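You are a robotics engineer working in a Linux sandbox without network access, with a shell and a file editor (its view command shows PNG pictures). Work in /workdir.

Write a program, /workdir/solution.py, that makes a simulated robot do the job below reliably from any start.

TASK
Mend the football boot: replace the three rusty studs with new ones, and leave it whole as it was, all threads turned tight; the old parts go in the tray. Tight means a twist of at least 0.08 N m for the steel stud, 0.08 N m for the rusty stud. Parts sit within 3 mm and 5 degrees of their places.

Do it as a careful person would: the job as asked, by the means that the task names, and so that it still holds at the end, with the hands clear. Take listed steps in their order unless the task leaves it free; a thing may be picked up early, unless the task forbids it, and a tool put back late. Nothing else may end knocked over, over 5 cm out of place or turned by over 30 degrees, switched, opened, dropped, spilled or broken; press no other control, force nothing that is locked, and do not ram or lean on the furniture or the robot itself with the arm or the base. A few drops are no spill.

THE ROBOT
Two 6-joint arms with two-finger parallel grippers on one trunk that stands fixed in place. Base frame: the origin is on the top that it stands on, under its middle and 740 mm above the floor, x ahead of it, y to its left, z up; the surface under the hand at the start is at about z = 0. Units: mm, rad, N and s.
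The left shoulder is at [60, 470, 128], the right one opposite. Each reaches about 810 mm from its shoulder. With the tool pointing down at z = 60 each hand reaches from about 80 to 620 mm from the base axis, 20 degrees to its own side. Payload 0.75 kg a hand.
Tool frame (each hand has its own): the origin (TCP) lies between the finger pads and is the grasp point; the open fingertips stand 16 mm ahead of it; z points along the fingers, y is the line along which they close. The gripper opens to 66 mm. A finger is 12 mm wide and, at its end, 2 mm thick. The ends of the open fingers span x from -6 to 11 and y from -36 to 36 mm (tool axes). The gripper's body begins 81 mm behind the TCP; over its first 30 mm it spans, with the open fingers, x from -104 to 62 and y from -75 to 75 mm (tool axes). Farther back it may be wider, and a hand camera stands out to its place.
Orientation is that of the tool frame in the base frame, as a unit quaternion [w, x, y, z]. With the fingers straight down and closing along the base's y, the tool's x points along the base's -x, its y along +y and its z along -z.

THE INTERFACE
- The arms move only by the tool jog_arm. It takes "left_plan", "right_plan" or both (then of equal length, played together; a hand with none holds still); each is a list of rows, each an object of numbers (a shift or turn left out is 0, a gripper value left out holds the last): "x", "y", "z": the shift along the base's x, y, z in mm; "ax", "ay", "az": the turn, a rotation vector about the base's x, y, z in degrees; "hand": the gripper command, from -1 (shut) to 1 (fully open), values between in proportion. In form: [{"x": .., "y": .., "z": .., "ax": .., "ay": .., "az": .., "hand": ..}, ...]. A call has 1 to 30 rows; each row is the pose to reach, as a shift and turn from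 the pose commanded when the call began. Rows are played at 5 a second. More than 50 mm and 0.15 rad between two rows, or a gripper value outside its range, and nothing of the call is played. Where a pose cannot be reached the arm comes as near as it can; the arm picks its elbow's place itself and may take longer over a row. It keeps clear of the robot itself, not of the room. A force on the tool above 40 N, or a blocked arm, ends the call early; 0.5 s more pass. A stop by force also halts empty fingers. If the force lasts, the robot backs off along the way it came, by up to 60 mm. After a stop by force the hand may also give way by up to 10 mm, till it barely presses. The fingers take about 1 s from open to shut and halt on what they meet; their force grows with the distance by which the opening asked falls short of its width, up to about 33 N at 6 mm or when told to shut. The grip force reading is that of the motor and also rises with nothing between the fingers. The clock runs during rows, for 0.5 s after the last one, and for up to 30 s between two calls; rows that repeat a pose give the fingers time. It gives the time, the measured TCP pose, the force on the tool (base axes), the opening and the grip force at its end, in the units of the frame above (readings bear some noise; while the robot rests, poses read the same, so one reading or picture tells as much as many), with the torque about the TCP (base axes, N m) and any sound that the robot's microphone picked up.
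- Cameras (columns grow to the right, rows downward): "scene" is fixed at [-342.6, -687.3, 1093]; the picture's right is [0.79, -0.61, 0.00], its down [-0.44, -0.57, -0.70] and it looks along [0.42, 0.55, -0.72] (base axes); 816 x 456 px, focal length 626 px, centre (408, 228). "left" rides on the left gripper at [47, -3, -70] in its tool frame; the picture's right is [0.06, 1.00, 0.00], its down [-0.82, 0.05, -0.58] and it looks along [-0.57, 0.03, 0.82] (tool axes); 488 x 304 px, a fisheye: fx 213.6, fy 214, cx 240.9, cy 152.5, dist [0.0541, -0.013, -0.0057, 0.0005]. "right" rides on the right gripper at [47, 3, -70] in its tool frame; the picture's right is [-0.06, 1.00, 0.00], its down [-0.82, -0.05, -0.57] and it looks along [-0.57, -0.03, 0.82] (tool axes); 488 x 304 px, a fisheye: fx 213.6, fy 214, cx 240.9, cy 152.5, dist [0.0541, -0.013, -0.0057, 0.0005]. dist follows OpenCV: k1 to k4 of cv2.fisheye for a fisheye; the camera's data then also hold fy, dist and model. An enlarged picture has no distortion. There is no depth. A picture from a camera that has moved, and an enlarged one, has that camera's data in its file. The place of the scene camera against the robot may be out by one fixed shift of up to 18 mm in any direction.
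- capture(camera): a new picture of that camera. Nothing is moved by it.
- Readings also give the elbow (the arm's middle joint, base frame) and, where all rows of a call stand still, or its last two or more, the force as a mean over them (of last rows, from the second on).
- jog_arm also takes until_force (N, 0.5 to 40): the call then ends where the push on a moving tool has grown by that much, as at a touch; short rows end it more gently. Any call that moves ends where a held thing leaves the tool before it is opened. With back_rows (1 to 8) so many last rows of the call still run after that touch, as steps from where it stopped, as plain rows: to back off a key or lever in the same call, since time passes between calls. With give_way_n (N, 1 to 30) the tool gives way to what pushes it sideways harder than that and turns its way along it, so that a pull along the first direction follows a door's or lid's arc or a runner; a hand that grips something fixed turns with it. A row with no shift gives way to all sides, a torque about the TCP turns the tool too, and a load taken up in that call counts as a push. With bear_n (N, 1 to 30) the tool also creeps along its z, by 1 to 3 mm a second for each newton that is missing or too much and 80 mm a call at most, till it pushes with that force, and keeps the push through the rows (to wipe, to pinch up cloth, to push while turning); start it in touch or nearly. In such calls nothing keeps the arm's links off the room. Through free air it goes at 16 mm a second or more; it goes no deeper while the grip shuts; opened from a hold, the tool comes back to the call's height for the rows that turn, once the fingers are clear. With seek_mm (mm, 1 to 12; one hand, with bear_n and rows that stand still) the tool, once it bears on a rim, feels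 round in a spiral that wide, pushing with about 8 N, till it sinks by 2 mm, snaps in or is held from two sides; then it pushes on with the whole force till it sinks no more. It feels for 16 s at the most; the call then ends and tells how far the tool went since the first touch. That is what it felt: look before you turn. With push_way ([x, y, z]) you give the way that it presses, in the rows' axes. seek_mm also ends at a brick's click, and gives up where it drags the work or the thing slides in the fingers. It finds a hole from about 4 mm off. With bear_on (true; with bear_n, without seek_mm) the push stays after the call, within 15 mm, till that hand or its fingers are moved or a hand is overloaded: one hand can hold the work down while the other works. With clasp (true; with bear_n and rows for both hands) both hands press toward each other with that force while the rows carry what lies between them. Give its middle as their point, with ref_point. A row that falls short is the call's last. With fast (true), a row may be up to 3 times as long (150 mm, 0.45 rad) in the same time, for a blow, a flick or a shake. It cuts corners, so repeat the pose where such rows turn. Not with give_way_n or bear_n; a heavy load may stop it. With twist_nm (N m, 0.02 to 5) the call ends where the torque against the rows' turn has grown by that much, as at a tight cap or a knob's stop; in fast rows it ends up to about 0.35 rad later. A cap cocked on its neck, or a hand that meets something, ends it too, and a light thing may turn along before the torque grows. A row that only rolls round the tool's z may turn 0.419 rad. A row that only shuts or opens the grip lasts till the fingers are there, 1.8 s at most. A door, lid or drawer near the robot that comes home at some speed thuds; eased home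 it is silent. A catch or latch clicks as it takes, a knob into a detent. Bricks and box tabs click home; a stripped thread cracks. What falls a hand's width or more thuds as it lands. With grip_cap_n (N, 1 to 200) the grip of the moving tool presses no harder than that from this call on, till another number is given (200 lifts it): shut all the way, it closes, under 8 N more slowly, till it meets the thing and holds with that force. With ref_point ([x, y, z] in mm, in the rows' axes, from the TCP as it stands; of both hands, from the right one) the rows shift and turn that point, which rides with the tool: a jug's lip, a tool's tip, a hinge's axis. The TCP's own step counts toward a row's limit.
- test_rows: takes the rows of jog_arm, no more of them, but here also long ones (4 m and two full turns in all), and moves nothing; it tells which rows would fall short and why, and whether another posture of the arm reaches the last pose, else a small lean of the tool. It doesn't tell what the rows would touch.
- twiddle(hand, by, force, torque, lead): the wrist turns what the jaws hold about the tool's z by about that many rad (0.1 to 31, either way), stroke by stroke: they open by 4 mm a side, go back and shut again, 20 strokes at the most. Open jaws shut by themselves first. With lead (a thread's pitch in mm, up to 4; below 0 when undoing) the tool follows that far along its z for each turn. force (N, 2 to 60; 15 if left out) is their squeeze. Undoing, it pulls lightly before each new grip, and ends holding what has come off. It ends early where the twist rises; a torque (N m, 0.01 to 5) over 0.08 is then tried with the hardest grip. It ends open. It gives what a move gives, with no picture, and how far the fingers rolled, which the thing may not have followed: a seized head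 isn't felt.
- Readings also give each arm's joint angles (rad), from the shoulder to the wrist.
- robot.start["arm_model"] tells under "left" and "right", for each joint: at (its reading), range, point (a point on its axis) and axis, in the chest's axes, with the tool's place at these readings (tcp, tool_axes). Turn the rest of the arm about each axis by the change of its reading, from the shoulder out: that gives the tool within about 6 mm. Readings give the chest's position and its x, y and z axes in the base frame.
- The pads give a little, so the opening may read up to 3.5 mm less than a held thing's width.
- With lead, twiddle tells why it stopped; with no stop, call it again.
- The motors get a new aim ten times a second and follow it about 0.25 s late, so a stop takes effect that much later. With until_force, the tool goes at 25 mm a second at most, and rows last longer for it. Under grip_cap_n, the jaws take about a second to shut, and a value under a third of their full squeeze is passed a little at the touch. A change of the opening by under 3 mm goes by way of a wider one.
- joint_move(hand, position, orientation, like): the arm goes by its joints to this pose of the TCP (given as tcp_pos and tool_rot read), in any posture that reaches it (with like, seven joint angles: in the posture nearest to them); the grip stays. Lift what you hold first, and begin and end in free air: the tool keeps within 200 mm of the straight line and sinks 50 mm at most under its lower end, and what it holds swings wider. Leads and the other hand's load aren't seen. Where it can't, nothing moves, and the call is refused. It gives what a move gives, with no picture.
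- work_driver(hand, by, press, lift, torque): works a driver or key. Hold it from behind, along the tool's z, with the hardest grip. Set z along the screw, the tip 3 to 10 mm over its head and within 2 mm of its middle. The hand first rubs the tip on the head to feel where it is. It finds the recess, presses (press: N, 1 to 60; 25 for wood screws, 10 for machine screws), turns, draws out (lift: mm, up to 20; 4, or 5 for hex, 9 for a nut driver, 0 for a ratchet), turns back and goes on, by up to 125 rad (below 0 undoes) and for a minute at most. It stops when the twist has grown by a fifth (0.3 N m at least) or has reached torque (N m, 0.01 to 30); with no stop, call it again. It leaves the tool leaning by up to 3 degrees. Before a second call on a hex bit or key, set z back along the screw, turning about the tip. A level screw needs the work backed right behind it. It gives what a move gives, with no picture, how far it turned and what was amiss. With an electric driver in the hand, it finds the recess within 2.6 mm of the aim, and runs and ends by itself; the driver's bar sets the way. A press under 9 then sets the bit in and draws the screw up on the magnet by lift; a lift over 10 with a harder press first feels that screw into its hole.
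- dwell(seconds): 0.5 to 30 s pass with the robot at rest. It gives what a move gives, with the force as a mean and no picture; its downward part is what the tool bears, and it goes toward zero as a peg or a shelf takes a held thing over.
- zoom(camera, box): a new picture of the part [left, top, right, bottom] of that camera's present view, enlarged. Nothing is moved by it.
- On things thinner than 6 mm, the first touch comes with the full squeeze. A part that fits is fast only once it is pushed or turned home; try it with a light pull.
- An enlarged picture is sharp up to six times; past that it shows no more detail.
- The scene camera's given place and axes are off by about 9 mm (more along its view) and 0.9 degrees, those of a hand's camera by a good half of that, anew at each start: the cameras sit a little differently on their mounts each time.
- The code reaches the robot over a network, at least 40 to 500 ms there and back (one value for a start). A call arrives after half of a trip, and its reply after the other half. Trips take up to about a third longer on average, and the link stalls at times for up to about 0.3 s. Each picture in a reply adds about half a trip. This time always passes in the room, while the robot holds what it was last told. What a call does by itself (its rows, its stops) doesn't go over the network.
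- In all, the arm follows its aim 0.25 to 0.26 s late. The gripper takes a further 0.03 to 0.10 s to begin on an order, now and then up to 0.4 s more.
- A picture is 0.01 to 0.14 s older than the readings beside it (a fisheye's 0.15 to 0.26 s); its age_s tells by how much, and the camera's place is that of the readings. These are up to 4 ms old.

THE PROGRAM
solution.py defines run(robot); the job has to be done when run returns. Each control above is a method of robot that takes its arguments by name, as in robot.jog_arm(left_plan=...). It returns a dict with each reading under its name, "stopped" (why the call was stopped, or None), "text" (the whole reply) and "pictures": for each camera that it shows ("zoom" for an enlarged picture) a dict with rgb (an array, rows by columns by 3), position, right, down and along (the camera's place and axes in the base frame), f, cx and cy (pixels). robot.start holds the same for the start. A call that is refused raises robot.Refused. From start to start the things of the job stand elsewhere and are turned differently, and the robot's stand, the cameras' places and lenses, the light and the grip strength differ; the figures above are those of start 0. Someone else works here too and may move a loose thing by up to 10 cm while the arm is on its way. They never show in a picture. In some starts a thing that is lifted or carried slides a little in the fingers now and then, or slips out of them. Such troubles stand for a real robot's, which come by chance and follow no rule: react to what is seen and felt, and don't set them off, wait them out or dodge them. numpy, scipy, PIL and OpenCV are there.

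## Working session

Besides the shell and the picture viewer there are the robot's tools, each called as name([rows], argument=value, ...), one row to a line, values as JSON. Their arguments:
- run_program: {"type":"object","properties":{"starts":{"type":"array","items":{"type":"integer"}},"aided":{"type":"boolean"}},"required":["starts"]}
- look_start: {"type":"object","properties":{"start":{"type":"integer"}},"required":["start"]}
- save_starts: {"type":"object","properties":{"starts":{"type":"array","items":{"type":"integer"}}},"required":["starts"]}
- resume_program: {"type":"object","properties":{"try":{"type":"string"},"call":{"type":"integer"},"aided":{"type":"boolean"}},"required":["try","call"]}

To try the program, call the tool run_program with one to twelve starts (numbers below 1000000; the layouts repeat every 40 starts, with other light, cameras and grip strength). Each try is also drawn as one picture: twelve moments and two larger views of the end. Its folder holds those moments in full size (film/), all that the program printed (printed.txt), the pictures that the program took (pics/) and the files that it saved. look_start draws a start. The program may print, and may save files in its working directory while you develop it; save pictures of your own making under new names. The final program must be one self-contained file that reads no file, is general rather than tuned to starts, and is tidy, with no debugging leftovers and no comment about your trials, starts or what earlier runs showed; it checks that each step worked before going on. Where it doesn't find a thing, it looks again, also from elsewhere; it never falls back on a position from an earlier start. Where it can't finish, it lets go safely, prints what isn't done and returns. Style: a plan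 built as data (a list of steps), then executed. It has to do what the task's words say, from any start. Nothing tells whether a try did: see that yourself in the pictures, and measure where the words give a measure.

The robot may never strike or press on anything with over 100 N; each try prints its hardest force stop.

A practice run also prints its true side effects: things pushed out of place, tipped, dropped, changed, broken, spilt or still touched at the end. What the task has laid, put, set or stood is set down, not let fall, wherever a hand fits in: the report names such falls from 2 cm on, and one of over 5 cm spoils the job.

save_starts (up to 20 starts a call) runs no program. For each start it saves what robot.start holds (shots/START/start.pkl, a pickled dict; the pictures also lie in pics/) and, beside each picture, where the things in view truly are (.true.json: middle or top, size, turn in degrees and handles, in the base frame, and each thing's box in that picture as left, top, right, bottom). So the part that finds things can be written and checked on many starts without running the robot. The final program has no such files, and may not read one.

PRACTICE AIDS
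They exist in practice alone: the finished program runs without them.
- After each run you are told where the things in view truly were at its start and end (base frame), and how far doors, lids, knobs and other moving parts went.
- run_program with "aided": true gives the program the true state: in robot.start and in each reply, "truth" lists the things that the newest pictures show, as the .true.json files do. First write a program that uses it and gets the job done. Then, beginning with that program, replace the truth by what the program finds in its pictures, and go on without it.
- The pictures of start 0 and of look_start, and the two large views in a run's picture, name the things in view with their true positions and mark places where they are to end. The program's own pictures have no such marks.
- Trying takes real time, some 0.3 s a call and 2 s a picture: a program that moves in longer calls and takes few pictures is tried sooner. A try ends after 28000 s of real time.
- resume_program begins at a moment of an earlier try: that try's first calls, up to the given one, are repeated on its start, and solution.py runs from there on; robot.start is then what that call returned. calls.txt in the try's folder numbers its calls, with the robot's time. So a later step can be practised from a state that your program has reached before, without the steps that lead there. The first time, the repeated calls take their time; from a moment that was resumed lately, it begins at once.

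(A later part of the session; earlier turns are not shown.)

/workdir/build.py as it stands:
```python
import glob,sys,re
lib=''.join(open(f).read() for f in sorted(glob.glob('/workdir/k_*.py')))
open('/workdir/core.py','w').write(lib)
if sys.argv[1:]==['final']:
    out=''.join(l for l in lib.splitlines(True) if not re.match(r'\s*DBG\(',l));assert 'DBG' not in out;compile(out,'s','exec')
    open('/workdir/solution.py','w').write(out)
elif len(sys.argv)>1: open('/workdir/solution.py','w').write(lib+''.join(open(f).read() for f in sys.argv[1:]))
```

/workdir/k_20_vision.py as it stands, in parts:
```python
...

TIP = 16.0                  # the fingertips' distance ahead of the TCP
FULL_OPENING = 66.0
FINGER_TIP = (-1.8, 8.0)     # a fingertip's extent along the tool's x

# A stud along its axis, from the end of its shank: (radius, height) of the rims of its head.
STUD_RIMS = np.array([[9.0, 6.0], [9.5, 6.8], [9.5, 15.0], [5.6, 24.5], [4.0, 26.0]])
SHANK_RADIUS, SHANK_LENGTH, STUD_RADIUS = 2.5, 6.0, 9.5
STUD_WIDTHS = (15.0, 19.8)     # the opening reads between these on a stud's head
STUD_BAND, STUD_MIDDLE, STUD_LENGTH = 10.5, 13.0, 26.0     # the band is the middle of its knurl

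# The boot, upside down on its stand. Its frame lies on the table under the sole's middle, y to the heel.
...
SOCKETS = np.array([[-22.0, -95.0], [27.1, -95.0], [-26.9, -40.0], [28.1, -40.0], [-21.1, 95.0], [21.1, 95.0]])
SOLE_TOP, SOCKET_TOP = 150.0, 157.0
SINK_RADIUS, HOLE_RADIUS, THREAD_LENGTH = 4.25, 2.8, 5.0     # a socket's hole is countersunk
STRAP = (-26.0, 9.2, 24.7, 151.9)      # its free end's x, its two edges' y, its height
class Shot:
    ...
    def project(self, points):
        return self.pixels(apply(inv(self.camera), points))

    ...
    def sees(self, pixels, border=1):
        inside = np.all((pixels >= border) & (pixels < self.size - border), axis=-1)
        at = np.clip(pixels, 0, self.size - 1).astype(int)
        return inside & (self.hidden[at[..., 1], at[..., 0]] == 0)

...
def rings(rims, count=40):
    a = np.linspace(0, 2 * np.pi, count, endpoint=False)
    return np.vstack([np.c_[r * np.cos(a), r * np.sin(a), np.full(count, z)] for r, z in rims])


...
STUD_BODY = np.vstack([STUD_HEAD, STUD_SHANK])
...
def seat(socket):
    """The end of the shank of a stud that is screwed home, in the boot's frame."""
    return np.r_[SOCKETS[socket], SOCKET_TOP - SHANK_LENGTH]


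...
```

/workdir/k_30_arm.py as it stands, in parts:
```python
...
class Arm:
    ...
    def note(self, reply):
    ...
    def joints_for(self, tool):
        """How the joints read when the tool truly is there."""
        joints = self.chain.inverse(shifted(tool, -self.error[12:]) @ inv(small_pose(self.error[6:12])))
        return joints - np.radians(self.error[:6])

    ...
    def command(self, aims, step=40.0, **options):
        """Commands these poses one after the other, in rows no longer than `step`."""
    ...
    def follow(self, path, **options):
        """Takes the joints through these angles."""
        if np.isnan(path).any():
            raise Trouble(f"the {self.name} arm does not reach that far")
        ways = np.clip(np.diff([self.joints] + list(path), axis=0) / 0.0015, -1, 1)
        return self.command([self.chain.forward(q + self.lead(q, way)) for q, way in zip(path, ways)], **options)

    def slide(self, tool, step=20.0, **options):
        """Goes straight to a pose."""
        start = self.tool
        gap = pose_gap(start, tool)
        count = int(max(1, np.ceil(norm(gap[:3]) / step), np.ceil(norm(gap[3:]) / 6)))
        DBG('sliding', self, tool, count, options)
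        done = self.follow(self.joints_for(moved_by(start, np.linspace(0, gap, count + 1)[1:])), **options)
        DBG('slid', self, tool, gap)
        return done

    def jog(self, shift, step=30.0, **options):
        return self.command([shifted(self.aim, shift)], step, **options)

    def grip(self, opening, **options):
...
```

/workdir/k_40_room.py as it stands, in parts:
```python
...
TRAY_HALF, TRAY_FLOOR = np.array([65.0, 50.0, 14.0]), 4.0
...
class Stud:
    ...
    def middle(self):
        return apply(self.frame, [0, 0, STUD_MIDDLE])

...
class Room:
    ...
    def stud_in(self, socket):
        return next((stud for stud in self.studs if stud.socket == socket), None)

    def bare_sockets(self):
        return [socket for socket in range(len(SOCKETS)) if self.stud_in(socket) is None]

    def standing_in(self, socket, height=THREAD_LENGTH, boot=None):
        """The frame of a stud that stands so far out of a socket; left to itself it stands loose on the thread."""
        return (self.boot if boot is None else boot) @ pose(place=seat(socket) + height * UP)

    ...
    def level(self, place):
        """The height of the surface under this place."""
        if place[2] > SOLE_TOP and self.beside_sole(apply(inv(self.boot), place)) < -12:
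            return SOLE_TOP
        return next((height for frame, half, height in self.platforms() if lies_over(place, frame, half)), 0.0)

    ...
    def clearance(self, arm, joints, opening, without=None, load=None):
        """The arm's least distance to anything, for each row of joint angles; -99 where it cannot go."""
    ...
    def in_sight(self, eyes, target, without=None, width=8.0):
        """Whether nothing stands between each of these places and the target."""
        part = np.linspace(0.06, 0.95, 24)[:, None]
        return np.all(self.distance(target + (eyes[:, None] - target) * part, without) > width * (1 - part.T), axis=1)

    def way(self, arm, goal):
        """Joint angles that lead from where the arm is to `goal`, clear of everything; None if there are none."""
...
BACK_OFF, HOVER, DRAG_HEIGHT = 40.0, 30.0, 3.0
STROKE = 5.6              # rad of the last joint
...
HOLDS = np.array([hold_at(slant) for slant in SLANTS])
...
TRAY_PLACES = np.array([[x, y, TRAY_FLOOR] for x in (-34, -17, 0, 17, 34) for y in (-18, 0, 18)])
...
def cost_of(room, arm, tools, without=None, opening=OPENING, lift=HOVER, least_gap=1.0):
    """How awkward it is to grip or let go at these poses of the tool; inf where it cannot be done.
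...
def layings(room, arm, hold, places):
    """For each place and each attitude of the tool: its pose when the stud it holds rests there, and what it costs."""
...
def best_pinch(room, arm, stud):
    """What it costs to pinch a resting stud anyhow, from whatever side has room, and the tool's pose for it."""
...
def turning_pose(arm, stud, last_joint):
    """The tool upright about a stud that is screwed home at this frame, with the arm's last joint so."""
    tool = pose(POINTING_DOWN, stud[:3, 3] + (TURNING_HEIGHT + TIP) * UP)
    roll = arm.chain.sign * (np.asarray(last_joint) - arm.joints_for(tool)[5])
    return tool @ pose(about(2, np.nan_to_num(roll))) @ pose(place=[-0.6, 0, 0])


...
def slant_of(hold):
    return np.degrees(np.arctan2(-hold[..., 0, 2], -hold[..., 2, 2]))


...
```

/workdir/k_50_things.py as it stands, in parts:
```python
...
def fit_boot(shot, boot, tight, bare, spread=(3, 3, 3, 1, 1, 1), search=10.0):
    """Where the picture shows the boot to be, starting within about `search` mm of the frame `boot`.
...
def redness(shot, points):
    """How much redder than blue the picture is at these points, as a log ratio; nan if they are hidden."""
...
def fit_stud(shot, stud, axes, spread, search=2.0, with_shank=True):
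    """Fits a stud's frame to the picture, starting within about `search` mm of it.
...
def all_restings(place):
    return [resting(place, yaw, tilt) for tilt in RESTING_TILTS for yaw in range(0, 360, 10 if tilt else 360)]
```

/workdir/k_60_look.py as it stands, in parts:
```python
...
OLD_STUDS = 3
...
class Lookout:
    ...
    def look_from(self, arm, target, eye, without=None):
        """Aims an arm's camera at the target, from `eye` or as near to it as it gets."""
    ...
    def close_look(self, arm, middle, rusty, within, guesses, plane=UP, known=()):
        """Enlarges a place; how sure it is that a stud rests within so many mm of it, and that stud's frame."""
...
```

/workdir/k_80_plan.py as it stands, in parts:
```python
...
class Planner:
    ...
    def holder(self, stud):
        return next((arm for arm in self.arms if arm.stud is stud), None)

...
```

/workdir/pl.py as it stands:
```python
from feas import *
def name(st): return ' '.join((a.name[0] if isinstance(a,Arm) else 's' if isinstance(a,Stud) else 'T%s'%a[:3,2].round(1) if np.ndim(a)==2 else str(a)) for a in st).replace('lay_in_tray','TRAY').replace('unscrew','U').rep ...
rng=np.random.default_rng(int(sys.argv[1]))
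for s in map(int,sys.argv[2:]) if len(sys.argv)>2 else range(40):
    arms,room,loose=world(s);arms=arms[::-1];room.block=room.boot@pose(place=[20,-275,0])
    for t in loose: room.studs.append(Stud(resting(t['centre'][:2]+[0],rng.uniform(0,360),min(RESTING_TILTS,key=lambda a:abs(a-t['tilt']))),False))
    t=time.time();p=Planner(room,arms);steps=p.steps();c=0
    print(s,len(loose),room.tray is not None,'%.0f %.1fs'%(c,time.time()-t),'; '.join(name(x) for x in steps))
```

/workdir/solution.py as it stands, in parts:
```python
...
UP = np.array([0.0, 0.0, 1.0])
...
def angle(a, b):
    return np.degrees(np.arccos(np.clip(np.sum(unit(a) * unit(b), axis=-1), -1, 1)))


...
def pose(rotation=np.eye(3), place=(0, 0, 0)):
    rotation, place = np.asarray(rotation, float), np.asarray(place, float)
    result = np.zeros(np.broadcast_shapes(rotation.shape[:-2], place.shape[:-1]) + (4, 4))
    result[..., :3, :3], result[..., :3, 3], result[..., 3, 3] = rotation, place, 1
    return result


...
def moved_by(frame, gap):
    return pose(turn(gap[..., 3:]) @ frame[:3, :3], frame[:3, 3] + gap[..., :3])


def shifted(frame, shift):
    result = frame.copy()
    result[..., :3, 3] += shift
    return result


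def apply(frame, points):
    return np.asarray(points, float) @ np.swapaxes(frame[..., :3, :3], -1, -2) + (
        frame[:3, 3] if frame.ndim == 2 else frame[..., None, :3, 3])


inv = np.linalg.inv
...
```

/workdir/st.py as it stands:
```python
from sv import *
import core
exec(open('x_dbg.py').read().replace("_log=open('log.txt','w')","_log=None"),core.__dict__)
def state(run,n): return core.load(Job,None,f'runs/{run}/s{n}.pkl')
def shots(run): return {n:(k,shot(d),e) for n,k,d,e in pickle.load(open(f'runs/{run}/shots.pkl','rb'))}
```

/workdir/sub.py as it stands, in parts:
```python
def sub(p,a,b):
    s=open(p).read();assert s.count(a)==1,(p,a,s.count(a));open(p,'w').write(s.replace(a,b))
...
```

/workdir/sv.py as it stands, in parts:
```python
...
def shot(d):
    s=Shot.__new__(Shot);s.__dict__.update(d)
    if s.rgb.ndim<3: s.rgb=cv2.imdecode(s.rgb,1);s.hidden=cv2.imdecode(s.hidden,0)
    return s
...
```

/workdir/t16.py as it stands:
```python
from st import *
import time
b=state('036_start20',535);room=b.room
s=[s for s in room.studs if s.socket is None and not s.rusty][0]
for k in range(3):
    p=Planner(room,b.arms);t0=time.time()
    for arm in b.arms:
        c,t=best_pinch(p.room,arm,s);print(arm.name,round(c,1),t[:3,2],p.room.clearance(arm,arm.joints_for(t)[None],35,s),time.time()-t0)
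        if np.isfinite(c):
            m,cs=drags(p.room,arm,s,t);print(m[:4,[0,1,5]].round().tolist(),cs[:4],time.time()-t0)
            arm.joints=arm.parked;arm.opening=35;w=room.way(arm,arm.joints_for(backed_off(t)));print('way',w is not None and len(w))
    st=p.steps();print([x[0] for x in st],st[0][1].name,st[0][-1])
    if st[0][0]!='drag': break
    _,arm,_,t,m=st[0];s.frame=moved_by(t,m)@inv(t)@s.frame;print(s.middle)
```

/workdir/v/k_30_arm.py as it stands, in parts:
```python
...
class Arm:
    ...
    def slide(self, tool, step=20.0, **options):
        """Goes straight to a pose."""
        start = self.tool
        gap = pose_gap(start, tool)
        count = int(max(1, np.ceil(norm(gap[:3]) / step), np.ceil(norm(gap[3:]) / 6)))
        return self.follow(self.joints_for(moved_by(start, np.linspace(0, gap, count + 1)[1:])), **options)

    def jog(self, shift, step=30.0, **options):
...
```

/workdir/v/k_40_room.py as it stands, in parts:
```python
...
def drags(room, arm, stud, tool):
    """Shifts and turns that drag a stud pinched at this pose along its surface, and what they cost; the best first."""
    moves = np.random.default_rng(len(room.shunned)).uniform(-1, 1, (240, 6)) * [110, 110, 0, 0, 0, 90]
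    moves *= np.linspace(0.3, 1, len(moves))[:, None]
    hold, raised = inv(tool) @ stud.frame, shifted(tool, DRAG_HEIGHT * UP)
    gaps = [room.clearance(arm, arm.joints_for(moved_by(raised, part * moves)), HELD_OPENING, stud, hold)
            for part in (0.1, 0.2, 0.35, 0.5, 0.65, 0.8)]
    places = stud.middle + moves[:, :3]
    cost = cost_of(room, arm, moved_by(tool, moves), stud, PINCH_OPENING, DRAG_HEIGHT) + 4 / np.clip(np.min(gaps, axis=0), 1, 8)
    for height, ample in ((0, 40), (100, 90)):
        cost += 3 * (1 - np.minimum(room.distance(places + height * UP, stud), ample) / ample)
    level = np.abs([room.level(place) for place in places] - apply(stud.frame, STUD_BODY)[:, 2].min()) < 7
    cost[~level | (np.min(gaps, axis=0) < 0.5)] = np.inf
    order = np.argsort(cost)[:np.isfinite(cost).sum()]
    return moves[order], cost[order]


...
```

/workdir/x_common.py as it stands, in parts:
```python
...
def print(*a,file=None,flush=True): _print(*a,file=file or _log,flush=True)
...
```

```bash
cd /workdir && cat k_80*.py k_90*.py x_dbg.py x_5.py x_10.py lg.sh
```

```text
# ---------------------------------------------------------------------------------------------
# The plan: a list of steps, each a verb of Hands with its arguments.
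# ---------------------------------------------------------------------------------------------

class Planner:
    """Finds the cheapest way to take the old studs to the tray and new ones to the sockets.

    Where one arm cannot do it all, it stands the stud in a bare socket and the other arm goes on.
    Costs are tables with a row for each arm and a column for each of SLANTS; a last column is for a stud now held.
    """

    TRAY, HANDOVER, AWKWARD, ASIDE, LEFT_UNDONE = "tray", 6.0, 18.0, 25.0, 1000.0

    def __init__(self, room, arms):
        self.arms = arms
        self.open = [k for k in range(len(SOCKETS)) if not (room.stud_in(k) and room.stud_in(k).done)]
        self.studs = [stud for stud in room.studs + [arm.stud for arm in arms] if stud and not stud.done]
        self.free = frozenset(room.bare_sockets())
        self.present, self.room = room, copy.copy(room)
        full = self.room
        full.studs = [stud for stud in room.studs if stud.socket not in self.open]
        full.studs += [Stud(room.standing_in(k), False, k) for k in self.open]
        self.costs, self.turning = {}, {}
        for k in self.open:
            self.costs[k] = self.gripping(full.stud_in(k))
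            self.turning[k] = np.array([cost_of(full, arm, turning_pose(arm, room.standing_in(k, 0), np.linspace(-1, 1, 13) * STROKE / 2),
                                                full.stud_in(k)).max() for arm in arms])
        self.costs[self.TRAY] = np.array([[np.inf if room.tray is None else
                                           layings(full, arm, HOLDS[0], apply(room.tray, TRAY_PLACES))[1].min()] for arm in arms])
        for stud in self.studs:
            self.costs[stud] = self.first_grip(stud)

    def gripping(self, stud, frame=None):
        frame, room = stud.frame if frame is None else frame, self.present if stud.on_sole else self.room
        holds = [np.concatenate([HOLDS, [HOLDS[0] if arm.hold is None else arm.hold]]) for arm in self.arms]
        return np.array([reaches(room, arm, frame, some, stud)[1].min(axis=1) for arm, some in zip(self.arms, holds)])

    def first_grip(self, stud):
        cost, holder = np.full((len(self.arms), len(SLANTS) + 1), np.inf), self.holder(stud)
        if holder is not None:
            cost[self.arms.index(holder), -1] = 0 if stud.rusty or holds_squarely(holder.hold) else np.inf
        elif stud.threaded:
            cost[:, 0] = self.turning[stud.socket]
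        else:
            cost[:, :-1] = (self.gripping(stud) if stud.socket is None else self.costs[stud.socket])[:, :-1]
        return cost

    def holder(self, stud):
        return next((arm for arm in self.arms if arm.stud is stud), None)

    def leg(self, stud, source, goal):
        """Carries a stud from where it is, or from a socket, to a socket or the tray."""
        cost = self.costs[source] + self.costs[goal]
        if source is not stud:
            cost[:, -1] = np.inf
        row, column = np.unravel_index(cost.argmin(), cost.shape)
        arm = self.arms[row]
        steps = [("lay_in_tray", arm) if goal == self.TRAY else ("put_in", arm, goal)]
        if source is stud and stud.threaded:
            steps.insert(0, ("unscrew", arm, stud.socket))
        elif column < len(SLANTS):
            steps.insert(0, ("pick", arm, stud, SLANTS[column]))
        return cost.min() + self.HANDOVER, steps

    def route(self, stud, goal, free):
        """The cost and the steps of the best way for one stud, by way of any of the free sockets."""
        routes = [(0.0, [])] if goal == stud.socket else []
        for count in range(3):
            for between in itertools.permutations(free, count):
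                stops = (stud, *between, goal)
                costs, steps = zip(*(self.leg(stud, a, b) for a, b in zip(stops, stops[1:])))
                routes.append((sum(costs), sum(steps, [])))
        cost, steps = min(routes, key=lambda route: route[0])
        if goal == self.TRAY:
            return cost, steps
        return cost + self.turning[goal].min(), steps + [("screw_in", self.arms[self.turning[goal].argmin()], goal)]

    def best(self, studs, free):
        """The cost and the steps of the best order: a held stud first, then the old ones, then the new ones."""
        first = [stud for stud in studs if self.holder(stud)] or [stud for stud in studs if stud.rusty] or studs
        plans = [] if first else [(self.LEFT_UNDONE * len(free), [])]
        for stud in first:
            others, sockets = [other for other in studs if other is not stud], free | {stud.socket} - {None}
            for goal in [self.TRAY] if stud.rusty else sockets:
                cost, steps = self.route(stud, goal, sockets - {goal})
                if np.isfinite(cost):
                    more_cost, more_steps = self.best(others, sockets - {goal})
                    plans.append((cost + more_cost, steps + more_steps))
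            if not plans:
                more_cost, more_steps = self.best(others, free)
                plans.append((self.LEFT_UNDONE + more_cost, [("lay_aside", self.holder(stud))] if self.holder(stud) else more_steps))
        return min(plans, key=lambda plan: plan[0])

    def first_legs(self, stud, grips):
        """What the cheapest way on costs after each way of gripping a loose stud. It may be laid aside at a price."""
        goals = [self.TRAY, *self.free] if stud.rusty else self.open
        onward = functools.reduce(np.minimum, (self.costs[goal] for goal in goals), self.ASIDE)
        return (grips + onward)[:, :-1] + self.HANDOVER

    def dragging(self, stud):
        """The step that drags a loose stud to a better place, if it needs that and there is one."""
        room = self.present if stud.on_sole else self.room
        least, steps = min(self.first_legs(stud, self.costs[stud]).min(), self.LEFT_UNDONE), []
        if least > self.AWKWARD + self.ASIDE * stud.on_sole:
            (cost, tool), arm = min(((best_pinch(room, arm, stud), arm) for arm in self.arms), key=lambda entry: entry[0][0])
            moves, costs = drags(room, arm, stud, tool) if np.isfinite(cost) else ([], [])
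            for move, more in zip(moves, costs):
                after = self.first_legs(stud, self.gripping(stud, moved_by(tool, move) @ inv(tool) @ stud.frame)).min()
                if (cost + more) / 2 + min(after, 50) < least:
                    least, steps = (cost + more) / 2 + min(after, 50), [("drag", arm, stud, tool, move)]
        return steps

    def taking_up(self, stud):
        """The step that picks a loose stud up; where it goes is planned when it is in the hand."""
        cost = self.first_legs(stud, self.costs[stud])
        row, column = np.unravel_index(cost.argmin(), cost.shape)
        return [("pick", self.arms[row], stud, SLANTS[column])] if np.isfinite(cost.min()) else []

    def steps(self):
        """The whole plan; or just its first step, where the rest depends on how that turns out."""
        loose = [stud for stud in self.studs if stud.socket is None and (stud.rusty or self.open or stud.on_sole)]
        if any(map(self.holder, self.studs)):
            loose = []
        for stud in sorted(loose, key=lambda stud: not stud.on_sole):
            steps = self.dragging(stud) or stud.on_sole and self.taking_up(stud)
            if steps:
                return steps
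        wanted = [stud for stud in loose if (self.room.tray is not None if stud.rusty else self.free)]
        return self.best(self.studs, self.free)[1] or next(filter(None, map(self.taking_up, wanted)), [])


# ---------------------------------------------------------------------------------------------
# The job.
# ---------------------------------------------------------------------------------------------

OPENING_STEPS = [("ready",), ("find_boot",), ("learn_arms",), ("survey",)]
CLOSING_STEPS = [("recount_tray",)]
MOST_PLANS = 40


class Job(Hands):

    def __init__(self, robot):
        super().__init__(robot)
        self.counted = False     # whether the tray has been gone over since the last piece of work
        self.fruitless = []      # what was still missing after each search of the whole table
        self.chance = np.random.default_rng(0)

    def recount_tray(self):
        """Forgets what the tray was seen to hold, and looks again."""
        if self.room.tray is not None:
            self.room.studs = [stud for stud in self.room.studs if not stud.in_tray]
            self.seen_in_tray, self.last_seen = 0, self.room.tray[:3, 3]
        self.search()
        self.counted = True

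    def missing(self):
        """How many old and how many new studs are not accounted for, and whether the tray is not."""
        studs = [stud for stud in self.room.studs + [arm.stud for arm in self.arms] if stud is not None]
        old = self.seen_in_tray + sum(stud.rusty and not stud.in_tray for stud in studs)
        return max(0, OLD_STUDS - old), max(0, len(SOCKETS) - sum(not stud.rusty for stud in studs)), self.room.tray is None

    def search(self):
        """Looks over the table and the sole, first near the last mishap, till all that is needed has been found."""
        table = [[x, y, 0] for x in (-10, 110, 250, 390, 520) for y in range(-480, 361, 140)]
        sole = apply(self.room.boot, [[0, y, SOLE_TOP] for y in (-90, -30, 30, 90)])
        places = np.vstack([table, sole])
        places[:, :2] += self.chance.uniform(-30, 30, (len(places), 2))
        places = np.vstack([self.last_seen * [1, 1, 0], places])
        for place in places[np.argsort(norm(places - self.last_seen))]:
            if not any(self.missing()) or self.fruitless.count(self.missing()) >= 3:
                return
            for arm in sorted(self.arms, key=lambda arm: norm(arm.chain.shoulder - place) - 150 * (arm in self.out)):
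                if self.look_down_at(arm, place, 330 - 0.6 * place[2]):
                    break
        self.fruitless.append(self.missing())

    def back_out(self):
        """After a mishap: notes a stud that is gone from the fingers, and takes the hands out of tight places."""
        for arm in self.out:
            arm.take_aim()
            if arm.stud is not None and not arm.holds_stud:
                self.last_seen = apply(arm.tool, TIP * UP)
                arm.stud = arm.hold = self.attempt = None
            if arm.stud is None and 12 < arm.opening < OPENING - 2:
                arm.grip(OPENING)
            ways = [backed_off(arm.tool, HOVER), shifted(arm.tool, HOVER * UP)][::1 if arm.stud is None else -1]
            now, *gaps = self.room.clearance(arm, arm.joints_for(np.array([arm.tool, *ways])), arm.opening, load=arm.hold)
            ways = [way for way, gap in zip(ways, gaps) if gap > np.clip(now, -20, 5)]
            if now < 20 and ways:
                arm.slide(ways[0], 10)
        if self.attempt is not None:
            self.room.shunned.append(self.attempt)
        self.attempt = None

    def plan(self):
        """The steps to take next, from what is known now; none when nothing is left that can be done."""
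        if not self.room.surveyed:
            return OPENING_STEPS
        self.search()
        steps = Planner(self.room, self.arms).steps()
        self.counted &= not steps
        return steps or ([] if self.counted else CLOSING_STEPS)

    def execute(self, steps):
        for verb, *arguments in steps:
            DBG('step', self.arms[0], self, verb, arguments)
            getattr(self, verb)(*arguments)
            self.attempt = None

    def work(self):
        """Plans and executes; after any mishap it backs out and plans anew."""
        mishap = False
        for _ in range(MOST_PLANS):
            try:
                if mishap:
                    mishap = False
                    self.back_out()
                steps = self.plan()
                DBG('plan', self.arms[0], steps)
                if not steps:
                    return
                self.execute(steps)
            except Exception as trouble:
                print("Planning anew:", trouble)
                DBG('TROUBLE', self.arms[0], trouble)
                mishap = True

    def clear_hands(self):
        """Sets down what is still held, and takes both arms aside."""
        steps = [("back_out",)] + [("lay_aside", arm) for arm in self.arms if arm.stud is not None]
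        for step in steps + [("park", arm) for arm in self.arms]:
            try:
                self.execute([step])
            except Exception as trouble:
                print("While clearing the hands:", trouble)

    def report(self):
        if not self.room.surveyed:
            return print("Not done: the boot was not made out, and nothing was changed.")
        studs = [self.room.stud_in(socket) for socket in range(len(SOCKETS))]
        faults = [(sum(stud is None for stud in studs), "sockets are empty"),
                  (sum(stud.rusty for stud in studs if stud), "old studs are still in the boot"),
                  (sum(not stud.rusty and not stud.tight for stud in studs if stud), "new studs are not tight"),
                  (OLD_STUDS - self.seen_in_tray, "old studs are not seen in the tray")]
        faults = [f"{count} {fault}" for count, fault in faults if count > 0]
        print("Not done: " + ", ".join(faults) if faults else "Done: the new studs are tight and the old ones lie in the tray.")


def run(robot):
    job = Job(robot)
    job.work()
    job.clear_hands()
    job.report()

import pickle,os,time,traceback
np.set_printoptions(precision=1,suppress=True,linewidth=220)
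_log=open('log.txt','w');_print=print;_n=[0];_shots=[];_slid=[]
def P(*a): _print(*a,file=_log,flush=True)
class Spy:
    def __init__(s,robot): s._r=robot;s.start=robot.start;s.Refused=robot.Refused;s.n=0;s.truth=[];s.time=0
    def __getattr__(s,k):
        f=getattr(s._r,k)
        def g(**kw):
            r=f(**kw);s.n+=1;s.truth=r.get('truth',s.truth);s.time=r.get('time',s.time)
            ex=[l for l in r['text'].split('\n') if l and not l.startswith(('left','right','chest','time','truth','stops so far'))]
            ex=[e[:150] for e in ex if e!=r.get('stopped')];st=r.get('stopped') or ''
            if k!='zoom' and (ex or st and 'as was asked' not in st and 'amount asked' not in st): P('   !',s.n,k,st[:170],ex)
            return r
        return g
def near_truth(arm,p,r=45):
    return [(t['name'][0],t['centre'],t['yaw'],t['tilt']) for t in arm.robot.truth if 'stud' in t['name'] and norm(np.array(t['centre'])-p)<r]
def keep(kind,im):
    _n[0]+=1;os.makedirs('d',exist_ok=True);cv2.imwrite('d/%03d_%s.jpg'%(_n[0],kind),im,[1,92]);return _n[0]
def dots(im,shot,frame,edges,k):
    for pts,_,_ in edges:
        for p in shot.pixels(apply(frame,pts)):
            if shot.sees(p): cv2.circle(im,(int(p[0]*k),int(p[1]*k)),0,(0,255,255) if k==1 else (0,0,255),-1)
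def DBG(kind,arm,*a):
    head='%d t%.0f %s %s'%(arm.robot.n,arm.robot.time,arm.name[0],kind)
    if kind=='fix':
        shot,seen,share,cov,tight,room=a;f=inv(seen@arm.mount);im=shot.rgb[...,::-1].copy()
        dots(im,shot,f,boot_outline(shot,f,tight,room.bare_sockets() if room.studs else ()),1);n=keep(kind,im)
        P(head,'#%d'%n,'%.2f'%share,pose_gap(arm.tool,room.boot@seen),np.sqrt(np.diag(cov)).round(2).tolist())
        _shots.append((n,kind,slim(shot),dict(seen=seen,tool=arm.tool,mount=arm.mount,boot=room.boot,hold=arm.hold,tight=tight,bare=room.bare_sockets(),truth=arm.robot.truth)))
    elif kind in('stud','held'):
        shot,sure,frame=a;f=inv(shot.camera)@frame;im=shot.rgb[...,::-1].copy();dots(im,shot,f,stud_outline(shot,f),1);n=keep(kind,im);m=apply(frame,[0,0,13]);h=inv(arm.tool)@frame
        P(head,'#%d'%n,'%.2f'%sure,m,'tilt %.1f'%angle(frame[:3,2],UP),*(['band',apply(h,[0,0,10.5]),'slant %.1f side %.1f'%(slant_of(h),np.degrees(h[1,2]))] if kind=='held' else []),near_truth(arm,m,25))
        _shots.append((n,kind,slim(shot),dict(frame=frame,tool=arm.tool,mount=arm.mount,hold=arm.hold,truth=arm.robot.truth)))
    elif kind=='at':
        tag,tool=a;T=arm.tool;p=pose(place=[0,0,TIP])
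        P(head,tag,pose_gap(tool@p,T@p)[:3],'q7 %.2f w %.1f'%(arm.joints[5],arm.opening),'F',arm.force,'Mz %.2f'%(arm.moment@T[:3,2]),near_truth(arm,apply(T,[0,0,TIP]),30))
    elif kind=='wide':
        shot,room=a;n=keep(kind,shot.rgb[...,::-1]);P(head,'#%d'%n);_shots.append((n,kind,slim(shot),dict(tray=room.tray,boot=room.boot,truth=arm.robot.truth,hold=arm.hold)))
    elif kind=='step':
        b,verb,args=a;P('=====',head,stepname((verb,*args)))
        if b.room.surveyed and verb not in('park','back_out'): save(b,'s%d'%arm.robot.n)
    elif kind=='rolled':
        if abs(a[1])>.09 or abs(arm.joints[5])<2.7: DBG('at',arm,'rolled',a[0])
    elif kind=='sliding': arm.was=(arm.at_rest,a[1],list(a[2]))
    elif kind=='slid': _slid.append((arm.robot.n,arm.name,*arm.was,arm.stopped,a[1],pose_gap(a[0],arm.tool),arm.joints,arm.force))
    elif kind=='lag':
        if not arm.stopped and (norm(a[0][:3])>14 or norm(a[0][3:])>6) or arm.stopped=='it fell short': P(head,a[0],arm.stopped)
    elif kind=='TROUBLE':
        P(head,a[0])
        if not isinstance(a[0],Trouble): P(traceback.format_exc());_print('BUG')
    elif kind=='plan': P(head,'; '.join(stepname(x) for x in a[0]))
    else: P(head,*a)
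def stepname(st): return ' '.join((a.name[0] if isinstance(a,Arm) else str(a.middle.round()) if isinstance(a,Stud) else 'T%s'%a[:3,2].round(1) if np.ndim(a)==2 else str(a)) for a in st)
def slim(shot):
    d=dict(shot.__dict__);d['rgb']=cv2.imencode('.png',shot.rgb)[1];d['hidden']=cv2.imencode('.png',shot.hidden)[1];return d
def dump(): pickle.dump(_slid,open('slid.pkl','wb'));pickle.dump(_shots,open('shots.pkl','wb'))
def save(b,tag):
    st=dict(b.__dict__);keepers=[(a,a.robot) for a in b.arms]
    for a in b.arms: a.robot=None
    open(tag+'.pkl','wb').write(pickle.dumps(_plain(st)))
    for a,r in keepers: a.robot=r
def _plain(o,memo=None):
    memo={} if memo is None else memo
    if id(o) in memo: return memo[id(o)]
    if type(o).__name__ in('Arm','Room','Stud','Shot','Kinematics'):
        d=memo[id(o)]={'__c':type(o).__name__};d.update({k:_plain(v,memo) for k,v in o.__dict__.items()});return d
    if isinstance(o,dict): return {k:_plain(v,memo) for k,v in o.items()}
    if isinstance(o,(list,tuple)): return type(o)(_plain(v,memo) for v in o)
    return o
def _rich(o,memo):
    if id(o) in memo: return memo[id(o)]
    if isinstance(o,dict) and '__c' in o:
        c=globals()[o['__c']];x=memo[id(o)]=c.__new__(c);x.__dict__.update({k:_rich(v,memo) for k,v in o.items() if k!='__c'});return x
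    if isinstance(o,dict): return {k:_rich(v,memo) for k,v in o.items()}
    if isinstance(o,(list,tuple)): return type(o)(_rich(v,memo) for v in o)
    return o
def load(cls,robot,f):
    b=cls.__new__(cls);b.__dict__.update(_rich(pickle.load(open(f,'rb')),{}))
    for a in b.arms:
        a.robot=robot
        if robot is not None: a.note(robot.start);a.take_aim()
    return b
_run=run
def run(robot):
    try: _run(Spy(robot))
    except Exception: P(traceback.format_exc());_print('CRASH')
    dump()
_run=run;_job=[None];_DBG=DBG
def DBG(kind,arm,*a):
    if kind=='step': _job[0]=a[0]
    _DBG(kind,arm,*a)
class Dropper(Spy):
    def __init__(s,robot):
        super().__init__(robot);s.rng=np.random.default_rng(int(robot.start['pictures']['scene']['rgb'].sum()));s.drops=0
    def jog_arm(s,**kw):
        f=Spy.__getattr__(s,'jog_arm');key=[k for k in kw if k.endswith('_plan')][0];rows=kw[key]
        arm=_job[0] and next(a for a in _job[0].arms if a.name==key[:-5])
        if arm and arm.stud is not None and 'hand' not in rows[0] and len(kw)==1 and s.drops<3 and s.rng.random()<0.012*min(len(rows),12):
            s.drops+=1;f(**{key:rows[:s.rng.integers(len(rows))+1]});f(**{key:[{'hand':-0.2}]});f(**{key:[{'hand':-0.2}]*3})
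            r=dict(f(**{key:[{'hand':-1.0}]}));r['stopped']='the held thing left the tool'
            T=s._r.capture(camera='scene').get('truth',[])
            P('   !',s.n,'DROP',arm.stud.rusty,np.round(r[key[:-5]+'_tcp_pos']),[(t['name'][0],t['centre'],t['tilt']) for t in T if 'stud' in t['name'] and not(t['centre'][2]==164 and t['tilt']==0)])
            return r
        return f(**kw)
def run(robot):
    try: _run(Dropper(robot))
    except Exception: P(traceback.format_exc());_print('CRASH')
    dump()
#!/bin/bash
# lg.sh run from to [filter-out]
awk -v a=$2 -v b=$3 '{n=($1=="=====")?$2:($1=="!")?$2:$1; if(n+0==n) cur=n; if(cur>=a&&cur<=b) print}' runs/$1/log.txt | grep -v -e "box block" -e "^ *! [0-9]* [a-z_]*  *..stops so far"  -e "box tray 0.00" ${4:+-e "$4"} | sed 's/  */ /g; s/\] \[[0-9]*\.[0-9]*, .*\]$/]/; s/\.0\([],)]\)/\1/g; s/q7 [^ ]* //' | cut -c1-${W:-175}
```

```bash
cd /workdir && grep -n ".\{121,\}" k_*.py | grep -v DBG; python3 lint.py; grep -n "STUD_LENGTH\|\.jog(\|slant_of\|\.force" k_*.py x_dbg.py pl.py st.py t16.py
```

```text
k_20_vision.py:276:        sink, hole = (rings([[radius, SHANK_LENGTH + radius - SINK_RADIUS]]) + seat(socket) for radius in (SINK_RADIUS, HOLE_RADIUS))
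k_30_arm.py:133:            self.note(self.robot.joint_move(hand=self.name, position=self.aim[:3, 3].tolist(), orientation=[w, x, y, z]))
k_40_room.py:120:        solids += [(stud.frame @ pose(place=[0, 0, 13]), (0, 0, 4), STUD_RADIUS) for stud in self.studs if stud is not without]
k_40_room.py:321:    hold, raised, bottom = inv(tool) @ stud.frame, shifted(tool, DRAG_HEIGHT * UP), apply(stud.frame, STUD_BODY)[:, 2].min()
k_50_things.py:152:    weights = np.concatenate([np.full(len(part), weight / len(part)) for part, weight in zip(samples, (1, 1, -1, -0.5))])
k_50_things.py:252:                              np.maximum(np.array([search, search / 2, 0.7, 0.6]) / pixel, 2), within=max(1.0, 0.3 / pixel))
k_50_things.py:267:            return cv2.resize(image.astype(np.float32), None, fx=self.scale, fy=self.scale, interpolation=cv2.INTER_AREA)
k_50_things.py:275:        """The best score, from 0 to 1, of this frame shifted by up to so many mm, and the stud's middle's pixel then."""
k_50_things.py:301:            frame, share = fit_stud(shot, shifted(guess, ray * (to_middle @ across) / (ray @ across) - to_middle), axes, spread)
k_60_look.py:85:                found, share, covariance = max((found, share, covariance), fit_boot(shot, guess, tight, room.bare_sockets()),
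k_60_look.py:132:                if len(arm.fixes) < 4 and self.look_from(arm, middle, np.r_[middle[:2] + [x, -arm.chain.sign * y], 385]):
k_60_look.py:135:                        reds.append([redness(shot, apply(boot, seat(k) + rings([[2, 21]], 8))) for k in range(len(SOCKETS))])
k_60_look.py:180:            if sure > max(self.sureness[name], 0.25) and self.sureness[name] < enough or name == "tray" and sure > enough:
k_60_look.py:197:            in_view = shot.sees(shot.project(stud.middle + rings([[18, 0]], 8)), 8).all() and angle(eye - stud.middle, UP) < 30
k_60_look.py:247:        local = apply(inv(shot.camera) @ self.room.tray, np.c_[flat * TRAY_HALF[:2], np.full(len(flat), 2 * TRAY_HALF[2])])
k_60_look.py:261:        for arm, x, y in ((left, x - 110, 230), (left, x + 100, 230), (right, x + 100, y - 20), (right, x - 100, y - 20),
k_70_hands.py:58:            other = self.close_look(arm, place, stud.rusty, 12, all_restings(np.r_[place[:2], self.room.level(place)]), None)
k_80_plan.py:28:            self.turning[k] = np.array([cost_of(full, arm, turning_pose(arm, room.standing_in(k, 0), np.linspace(-1, 1, 13) * STROKE / 2),
k_80_plan.py:31:                                           layings(full, arm, HOLDS[0], apply(room.tray, TRAY_PLACES))[1].min()] for arm in arms])
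k_80_plan.py:93:                plans.append((self.LEFT_UNDONE + more_cost, [("lay_aside", self.holder(stud))] if self.holder(stud) else more_steps))
k_80_plan.py:107:            (cost, tool), arm = min(((best_pinch(room, arm, stud), arm) for arm in self.arms), key=lambda entry: entry[0][0])
k_90_job.py:32:        return max(0, OLD_STUDS - old), max(0, len(SOCKETS) - sum(not stud.rusty for stud in studs)), self.room.tray is None
k_90_job.py:59:            now, *gaps = self.room.clearance(arm, arm.joints_for(np.array([arm.tool, *ways])), arm.opening, load=arm.hold)
k_90_job.py:118:        print("Not done: " + ", ".join(faults) if faults else "Done: the new studs are tight and the old ones lie in the tray.")
once ['force', 'run', 'STUD_LENGTH', 'slant_of', 'jog']
attrs never read {'force'}
undefined set()
2137 lines; long: 24
k_20_vision.py:15:STUD_BAND, STUD_MIDDLE, STUD_LENGTH = 10.5, 13.0, 26.0     # the band is the middle of its knurl
k_30_arm.py:37:        self.force = np.array(reply[self.name + "_wrist_force"])
k_40_room.py:365:def slant_of(hold):
x_dbg.py:34:        P(head,'#%d'%n,'%.2f'%sure,m,'tilt %.1f'%angle(frame[:3,2],UP),*(['band',apply(h,[0,0,10.5]),'slant %.1f side %.1f'%(slant_of(h),np.degrees(h[1,2]))] if kind=='held' else []),near_truth(arm,m,25))
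x_dbg.py:38:        P(head,tag,pose_gap(tool@p,T@p)[:3],'q7 %.2f w %.1f'%(arm.joints[5],arm.opening),'F',arm.force,'Mz %.2f'%(arm.moment@T[:3,2]),near_truth(arm,apply(T,[0,0,TIP]),30))
x_dbg.py:47:    elif kind=='slid': _slid.append((arm.robot.n,arm.name,*arm.was,arm.stopped,a[1],pose_gap(a[0],arm.tool),arm.joints,arm.force))
```

```bash
cd /workdir && mkdir -p v2 && cp k_*.py solution.py v2/ && cat > e1.py <<'EOF'
from sub import sub, between
V,A,R,T,L,H,P,J=['k_20_vision.py','k_30_arm.py','k_40_room.py','k_50_things.py','k_60_look.py','k_70_hands.py','k_80_plan.py','k_90_job.py']
sub(V,'''TIP = 16.0                  # the fingertips' distance ahead of the TCP
FULL_OPENING = 66.0
FINGER_TIP = (-1.8, 8.0)     # a fingertip's extent along the tool's x
''','''FULL_OPENING = 66.0
TIP = 16.0                   # the fingertips' distance ahead of the TCP
FINGER_TIP = (-1.8, 8.0)     # a fingertip's extent along the tool's x
''')
sub(V,'''STUD_WIDTHS = (15.0, 19.8)     # the opening reads between these on a stud's head
STUD_BAND, STUD_MIDDLE, STUD_LENGTH = 10.5, 13.0, 26.0     # the band is the middle of its knurl
''','''STUD_WIDTHS = (15.0, 19.8)              # the opening reads between these on a stud's head
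STUD_BAND, STUD_MIDDLE = 10.5, 13.0     # the band is the middle of its knurl
''')
sub(V,'''        sink, hole = (rings([[radius, SHANK_LENGTH + radius - SINK_RADIUS]]) + seat(socket) for radius in (SINK_RADIUS, HOLE_RADIUS))
''','''        sink, hole = (rings([[radius, SHANK_LENGTH + radius - SINK_RADIUS]]) + seat(socket)
                      for radius in (SINK_RADIUS, HOLE_RADIUS))
''')
sub(A,'''            self.note(self.robot.joint_move(hand=self.name, position=self.aim[:3, 3].tolist(), orientation=[w, x, y, z]))
''','''            self.note(self.robot.joint_move(hand=self.name, position=self.aim[:3, 3].tolist(),
                                            orientation=[w, x, y, z]))
''')
sub(A,'''        self.force = np.array(reply[self.name + "_wrist_force"])
''','''        DBG('note', self, reply)
''')
sub(A,'''        DBG('sliding', self, tool, count, options)
        done = self.follow(self.joints_for(moved_by(start, np.linspace(0, gap, count + 1)[1:])), **options)
        DBG('slid', self, tool, gap)
        return done

    def jog(self, shift, step=30.0, **options):
        return self.command([shifted(self.aim, shift)], step, **options)
''','''        return self.follow(self.joints_for(moved_by(start, np.linspace(0, gap, count + 1)[1:])), **options)
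''')
sub(R,'''        solids += [(stud.frame @ pose(place=[0, 0, 13]), (0, 0, 4), STUD_RADIUS) for stud in self.studs if stud is not without]
''','''        solids += [(stud.frame @ pose(place=STUD_MIDDLE * UP), (0, 0, 4), STUD_RADIUS)
                   for stud in self.studs if stud is not without]
''')
sub(R,'''    hold, raised, bottom = inv(tool) @ stud.frame, shifted(tool, DRAG_HEIGHT * UP), apply(stud.frame, STUD_BODY)[:, 2].min()
''','''    hold, raised = inv(tool) @ stud.frame, shifted(tool, DRAG_HEIGHT * UP)
    bottom = apply(stud.frame, STUD_BODY)[:, 2].min()
''')
sub(R,'''def slant_of(hold):
    return np.degrees(np.arctan2(-hold[..., 0, 2], -hold[..., 2, 2]))


''','')
sub(T,'''    weights = np.concatenate([np.full(len(part), weight / len(part)) for part, weight in zip(samples, (1, 1, -1, -0.5))])
''','''    weights = np.concatenate([np.full(len(part), weight / len(part))
                              for part, weight in zip(samples, (1, 1, -1, -0.5))])
''')
sub(T,'''                              np.maximum(np.array([search, search / 2, 0.7, 0.6]) / pixel, 2), within=max(1.0, 0.3 / pixel))
''','''                              np.maximum(np.array([search, search / 2, 0.7, 0.6]) / pixel, 2),
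                              within=max(1.0, 0.3 / pixel))
''')
sub(T,'''            return cv2.resize(image.astype(np.float32), None, fx=self.scale, fy=self.scale, interpolation=cv2.INTER_AREA)
''','''            return cv2.resize(image.astype(np.float32), None, fx=self.scale, fy=self.scale,
                              interpolation=cv2.INTER_AREA)
''')
sub(T,'''"""The best score, from 0 to 1, of this frame shifted by up to so many mm, and the stud's middle's pixel then."""''',
 '''"""The best score, from 0 to 1, of this frame shifted by up to so many mm, and the pixel of its middle then."""''')
sub(T,'''            frame, share = fit_stud(shot, shifted(guess, ray * (to_middle @ across) / (ray @ across) - to_middle), axes, spread)
''','''            guess = shifted(guess, ray * (to_middle @ across) / (ray @ across) - to_middle)
            frame, share = fit_stud(shot, guess, axes, spread)
''')
sub(L,'''                found, share, covariance = max((found, share, covariance), fit_boot(shot, guess, tight, room.bare_sockets()),
                                               key=lambda fit: fit[1])
''','''                other = fit_boot(shot, guess, tight, room.bare_sockets())
                found, share, covariance = other if other[1] > share else (found, share, covariance)
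''')
sub(L,'''                if len(arm.fixes) < 4 and self.look_from(arm, middle, np.r_[middle[:2] + [x, -arm.chain.sign * y], 385]):
''','''                eye = np.r_[middle[:2] + [x, -arm.chain.sign * y], 385]
                if len(arm.fixes) < 4 and self.look_from(arm, middle, eye):
''')
sub(L,'''                        reds.append([redness(shot, apply(boot, seat(k) + rings([[2, 21]], 8))) for k in range(len(SOCKETS))])
''','''                        reds.append([redness(shot, apply(boot, seat(k) + rings([[2, 21]], 8))) for k in ALL_SOCKETS])
''')
sub(L,'''            if sure > max(self.sureness[name], 0.25) and self.sureness[name] < enough or name == "tray" and sure > enough:
''','''            better = self.sureness[name] < enough and sure > max(self.sureness[name], 0.25)
            if better or name == "tray" and sure > enough:
''')
sub(L,'''            in_view = shot.sees(shot.project(stud.middle + rings([[18, 0]], 8)), 8).all() and angle(eye - stud.middle, UP) < 30
            if in_view and room.in_sight(eye[None], stud.middle, stud)[0]:
''','''            in_view = shot.sees(shot.project(stud.middle + rings([[18, 0]], 8)), 8).all()
            if in_view and angle(eye - stud.middle, UP) < 30 and room.in_sight(eye[None], stud.middle, stud)[0]:
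''')
sub(L,'''        local = apply(inv(shot.camera) @ self.room.tray, np.c_[flat * TRAY_HALF[:2], np.full(len(flat), 2 * TRAY_HALF[2])])
''','''        local = apply(inv(shot.camera) @ self.room.tray, np.c_[flat, np.full(len(flat), 2)] * TRAY_HALF)
''')
sub(L,'''        for arm, x, y in ((left, x - 110, 230), (left, x + 100, 230), (right, x + 100, y - 20), (right, x - 100, y - 20),
                          (right, 150, -230), (right, 340, -250), (right, 230, -420)):
''','''        for arm, x, y in ((left, x - 110, 230), (left, x + 100, 230), (right, x + 100, y - 20),
                          (right, x - 100, y - 20), (right, 150, -230), (right, 340, -250), (right, 230, -420)):
''')
sub(H,'''            other = self.close_look(arm, place, stud.rusty, 12, all_restings(np.r_[place[:2], self.room.level(place)]), None)
''','''            guesses = all_restings(np.r_[place[:2], self.room.level(place)])
            other = self.close_look(arm, place, stud.rusty, 12, guesses, None)
''')
sub(P,'''            self.turning[k] = np.array([cost_of(full, arm, turning_pose(arm, room.standing_in(k, 0), np.linspace(-1, 1, 13) * STROKE / 2),
                                                full.stud_in(k)).max() for arm in arms])
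        self.costs[self.TRAY] = np.array([[np.inf if room.tray is None else
                                           layings(full, arm, HOLDS[0], apply(room.tray, TRAY_PLACES))[1].min()] for arm in arms])
''','''            strokes = [turning_pose(arm, room.standing_in(k, 0), np.linspace(-1, 1, 13) * STROKE / 2) for arm in arms]
            self.turning[k] = np.array([cost_of(full, arm, tools, full.stud_in(k)).max()
                                        for arm, tools in zip(arms, strokes)])
        self.costs[self.TRAY] = np.full((len(arms), 1), np.inf)
        for row, arm in enumerate(arms) if room.tray is not None else ():
            self.costs[self.TRAY][row] = layings(full, arm, HOLDS[0], apply(room.tray, TRAY_PLACES))[1].min()
''')
sub(P,'''                plans.append((self.LEFT_UNDONE + more_cost, [("lay_aside", self.holder(stud))] if self.holder(stud) else more_steps))
''','''                steps = [("lay_aside", self.holder(stud))] if self.holder(stud) else more_steps
                plans.append((self.LEFT_UNDONE + more_cost, steps))
''')
sub(P,'''            (cost, tool), arm = min(((best_pinch(room, arm, stud), arm) for arm in self.arms), key=lambda entry: entry[0][0])
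''','''            cost, tool, arm = min(((*best_pinch(room, arm, stud), arm) for arm in self.arms), key=lambda way: way[0])
''')
sub(J,'''        return max(0, OLD_STUDS - old), max(0, len(SOCKETS) - sum(not stud.rusty for stud in studs)), self.room.tray is None
''','''        new = sum(not stud.rusty for stud in studs)
        return max(0, OLD_STUDS - old), max(0, len(SOCKETS) - new), self.room.tray is None
''')
sub(J,'''            now, *gaps = self.room.clearance(arm, arm.joints_for(np.array([arm.tool, *ways])), arm.opening, load=arm.hold)
''','''            joints = arm.joints_for(np.array([arm.tool, *ways]))
            now, *gaps = self.room.clearance(arm, joints, arm.opening, load=arm.hold)
''')
sub(J,'''        print("Not done: " + ", ".join(faults) if faults else "Done: the new studs are tight and the old ones lie in the tray.")
''','''        print("Not done: " + ", ".join(faults) if faults else "Done: the new studs are tight, the old ones in the tray")
''')
sub(J,'''"Not done: the boot was not made out, and nothing was changed."''','''"Not done: the boot was not made out, and nothing was changed"''')
sub(V,'''SOLE_TOP, SOCKET_TOP = 150.0, 157.0
''','''ALL_SOCKETS = range(len(SOCKETS))
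SOLE_TOP, SOCKET_TOP = 150.0, 157.0
''')
import glob
for f in glob.glob('k_*.py'):
    s=open(f).read().replace('range(len(SOCKETS))','ALL_SOCKETS').replace('ALL_SOCKETS = ALL_SOCKETS','ALL_SOCKETS = range(len(SOCKETS))');open(f,'w').write(s)
D='x_dbg.py'
sub(D,'''def DBG(kind,arm,*a):
''','''def slant_of(hold): return np.degrees(np.arctan2(-hold[..., 0, 2], -hold[..., 2, 2]))
def DBG(kind,arm,*a):
    if kind=='note': arm.force=np.array(a[0][arm.name+'_wrist_force']);return
''')
EOF
python3 e1.py && python3 build.py final && python3 lint.py && cat x_5.py && time python3 pl.py 0 0 1 2>&1 | tail -5; cat pl.py
```

```text
once ['run']
attrs never read set()
undefined set()
2145 lines; long: 0
_run=run
def run(robot):
    try: _run(Spy(robot))
    except Exception: P(traceback.format_exc());_print('CRASH')
    dump()
    ~~~~~~~~~^^^^^^^
  File "/workdir/core.py", line 484, in note
    DBG('note', self, reply)
    ^^^
NameError: name 'DBG' is not defined
from feas import *
def name(st): return ' '.join((a.name[0] if isinstance(a,Arm) else 's' if isinstance(a,Stud) else 'T%s'%a[:3,2].round(1) if np.ndim(a)==2 else str(a)) for a in st).replace('lay_in_tray','TRAY').replace('unscrew','U').replace('screw_in','S').replace('put_in','in')
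rng=np.random.default_rng(int(sys.argv[1]))
for s in map(int,sys.argv[2:]) if len(sys.argv)>2 else range(40):
    arms,room,loose=world(s);arms=arms[::-1];room.block=room.boot@pose(place=[20,-275,0])
    for t in loose: room.studs.append(Stud(resting(t['centre'][:2]+[0],rng.uniform(0,360),min(RESTING_TILTS,key=lambda a:abs(a-t['tilt']))),False))
    t=time.time();p=Planner(room,arms);steps=p.steps();c=0
    print(s,len(loose),room.tray is not None,'%.0f %.1fs'%(c,time.time()-t),'; '.join(name(x) for x in steps))
real	0m0.663s
user	0m0.601s
sys	0m0.055s
```

```bash
cd /workdir && sed -i "s#open('/workdir/core.py','w').write(lib)#open('/workdir/core.py','w').write(lib+'\\\\ndef DBG(*a): pass\\\\n')#" build.py && python3 build.py && tail -3 core.py && time python3 pl.py 0 0 1 2>&1 | tail -5; python3 build.py x_dbg.py x_5.py
```

```text
    job.report()

def DBG(*a): pass
0 3 True 0 6.0s U l 2; TRAY l; U r 1; in r 2; pick l s 0; TRAY l; U l 5; TRAY l; pick r s -38; in r 5; S l 5; pick r s 0; in r 1; S r 1; pick r s 0; in r 2; S l 2
1 3 True 0 24.7s drag r s T[ 0.1  0.  -1. ] [-59.5   9.9   0.    0.    0.   24.2]
real	0m31.149s
user	0m52.699s
sys	0m1.148s
```

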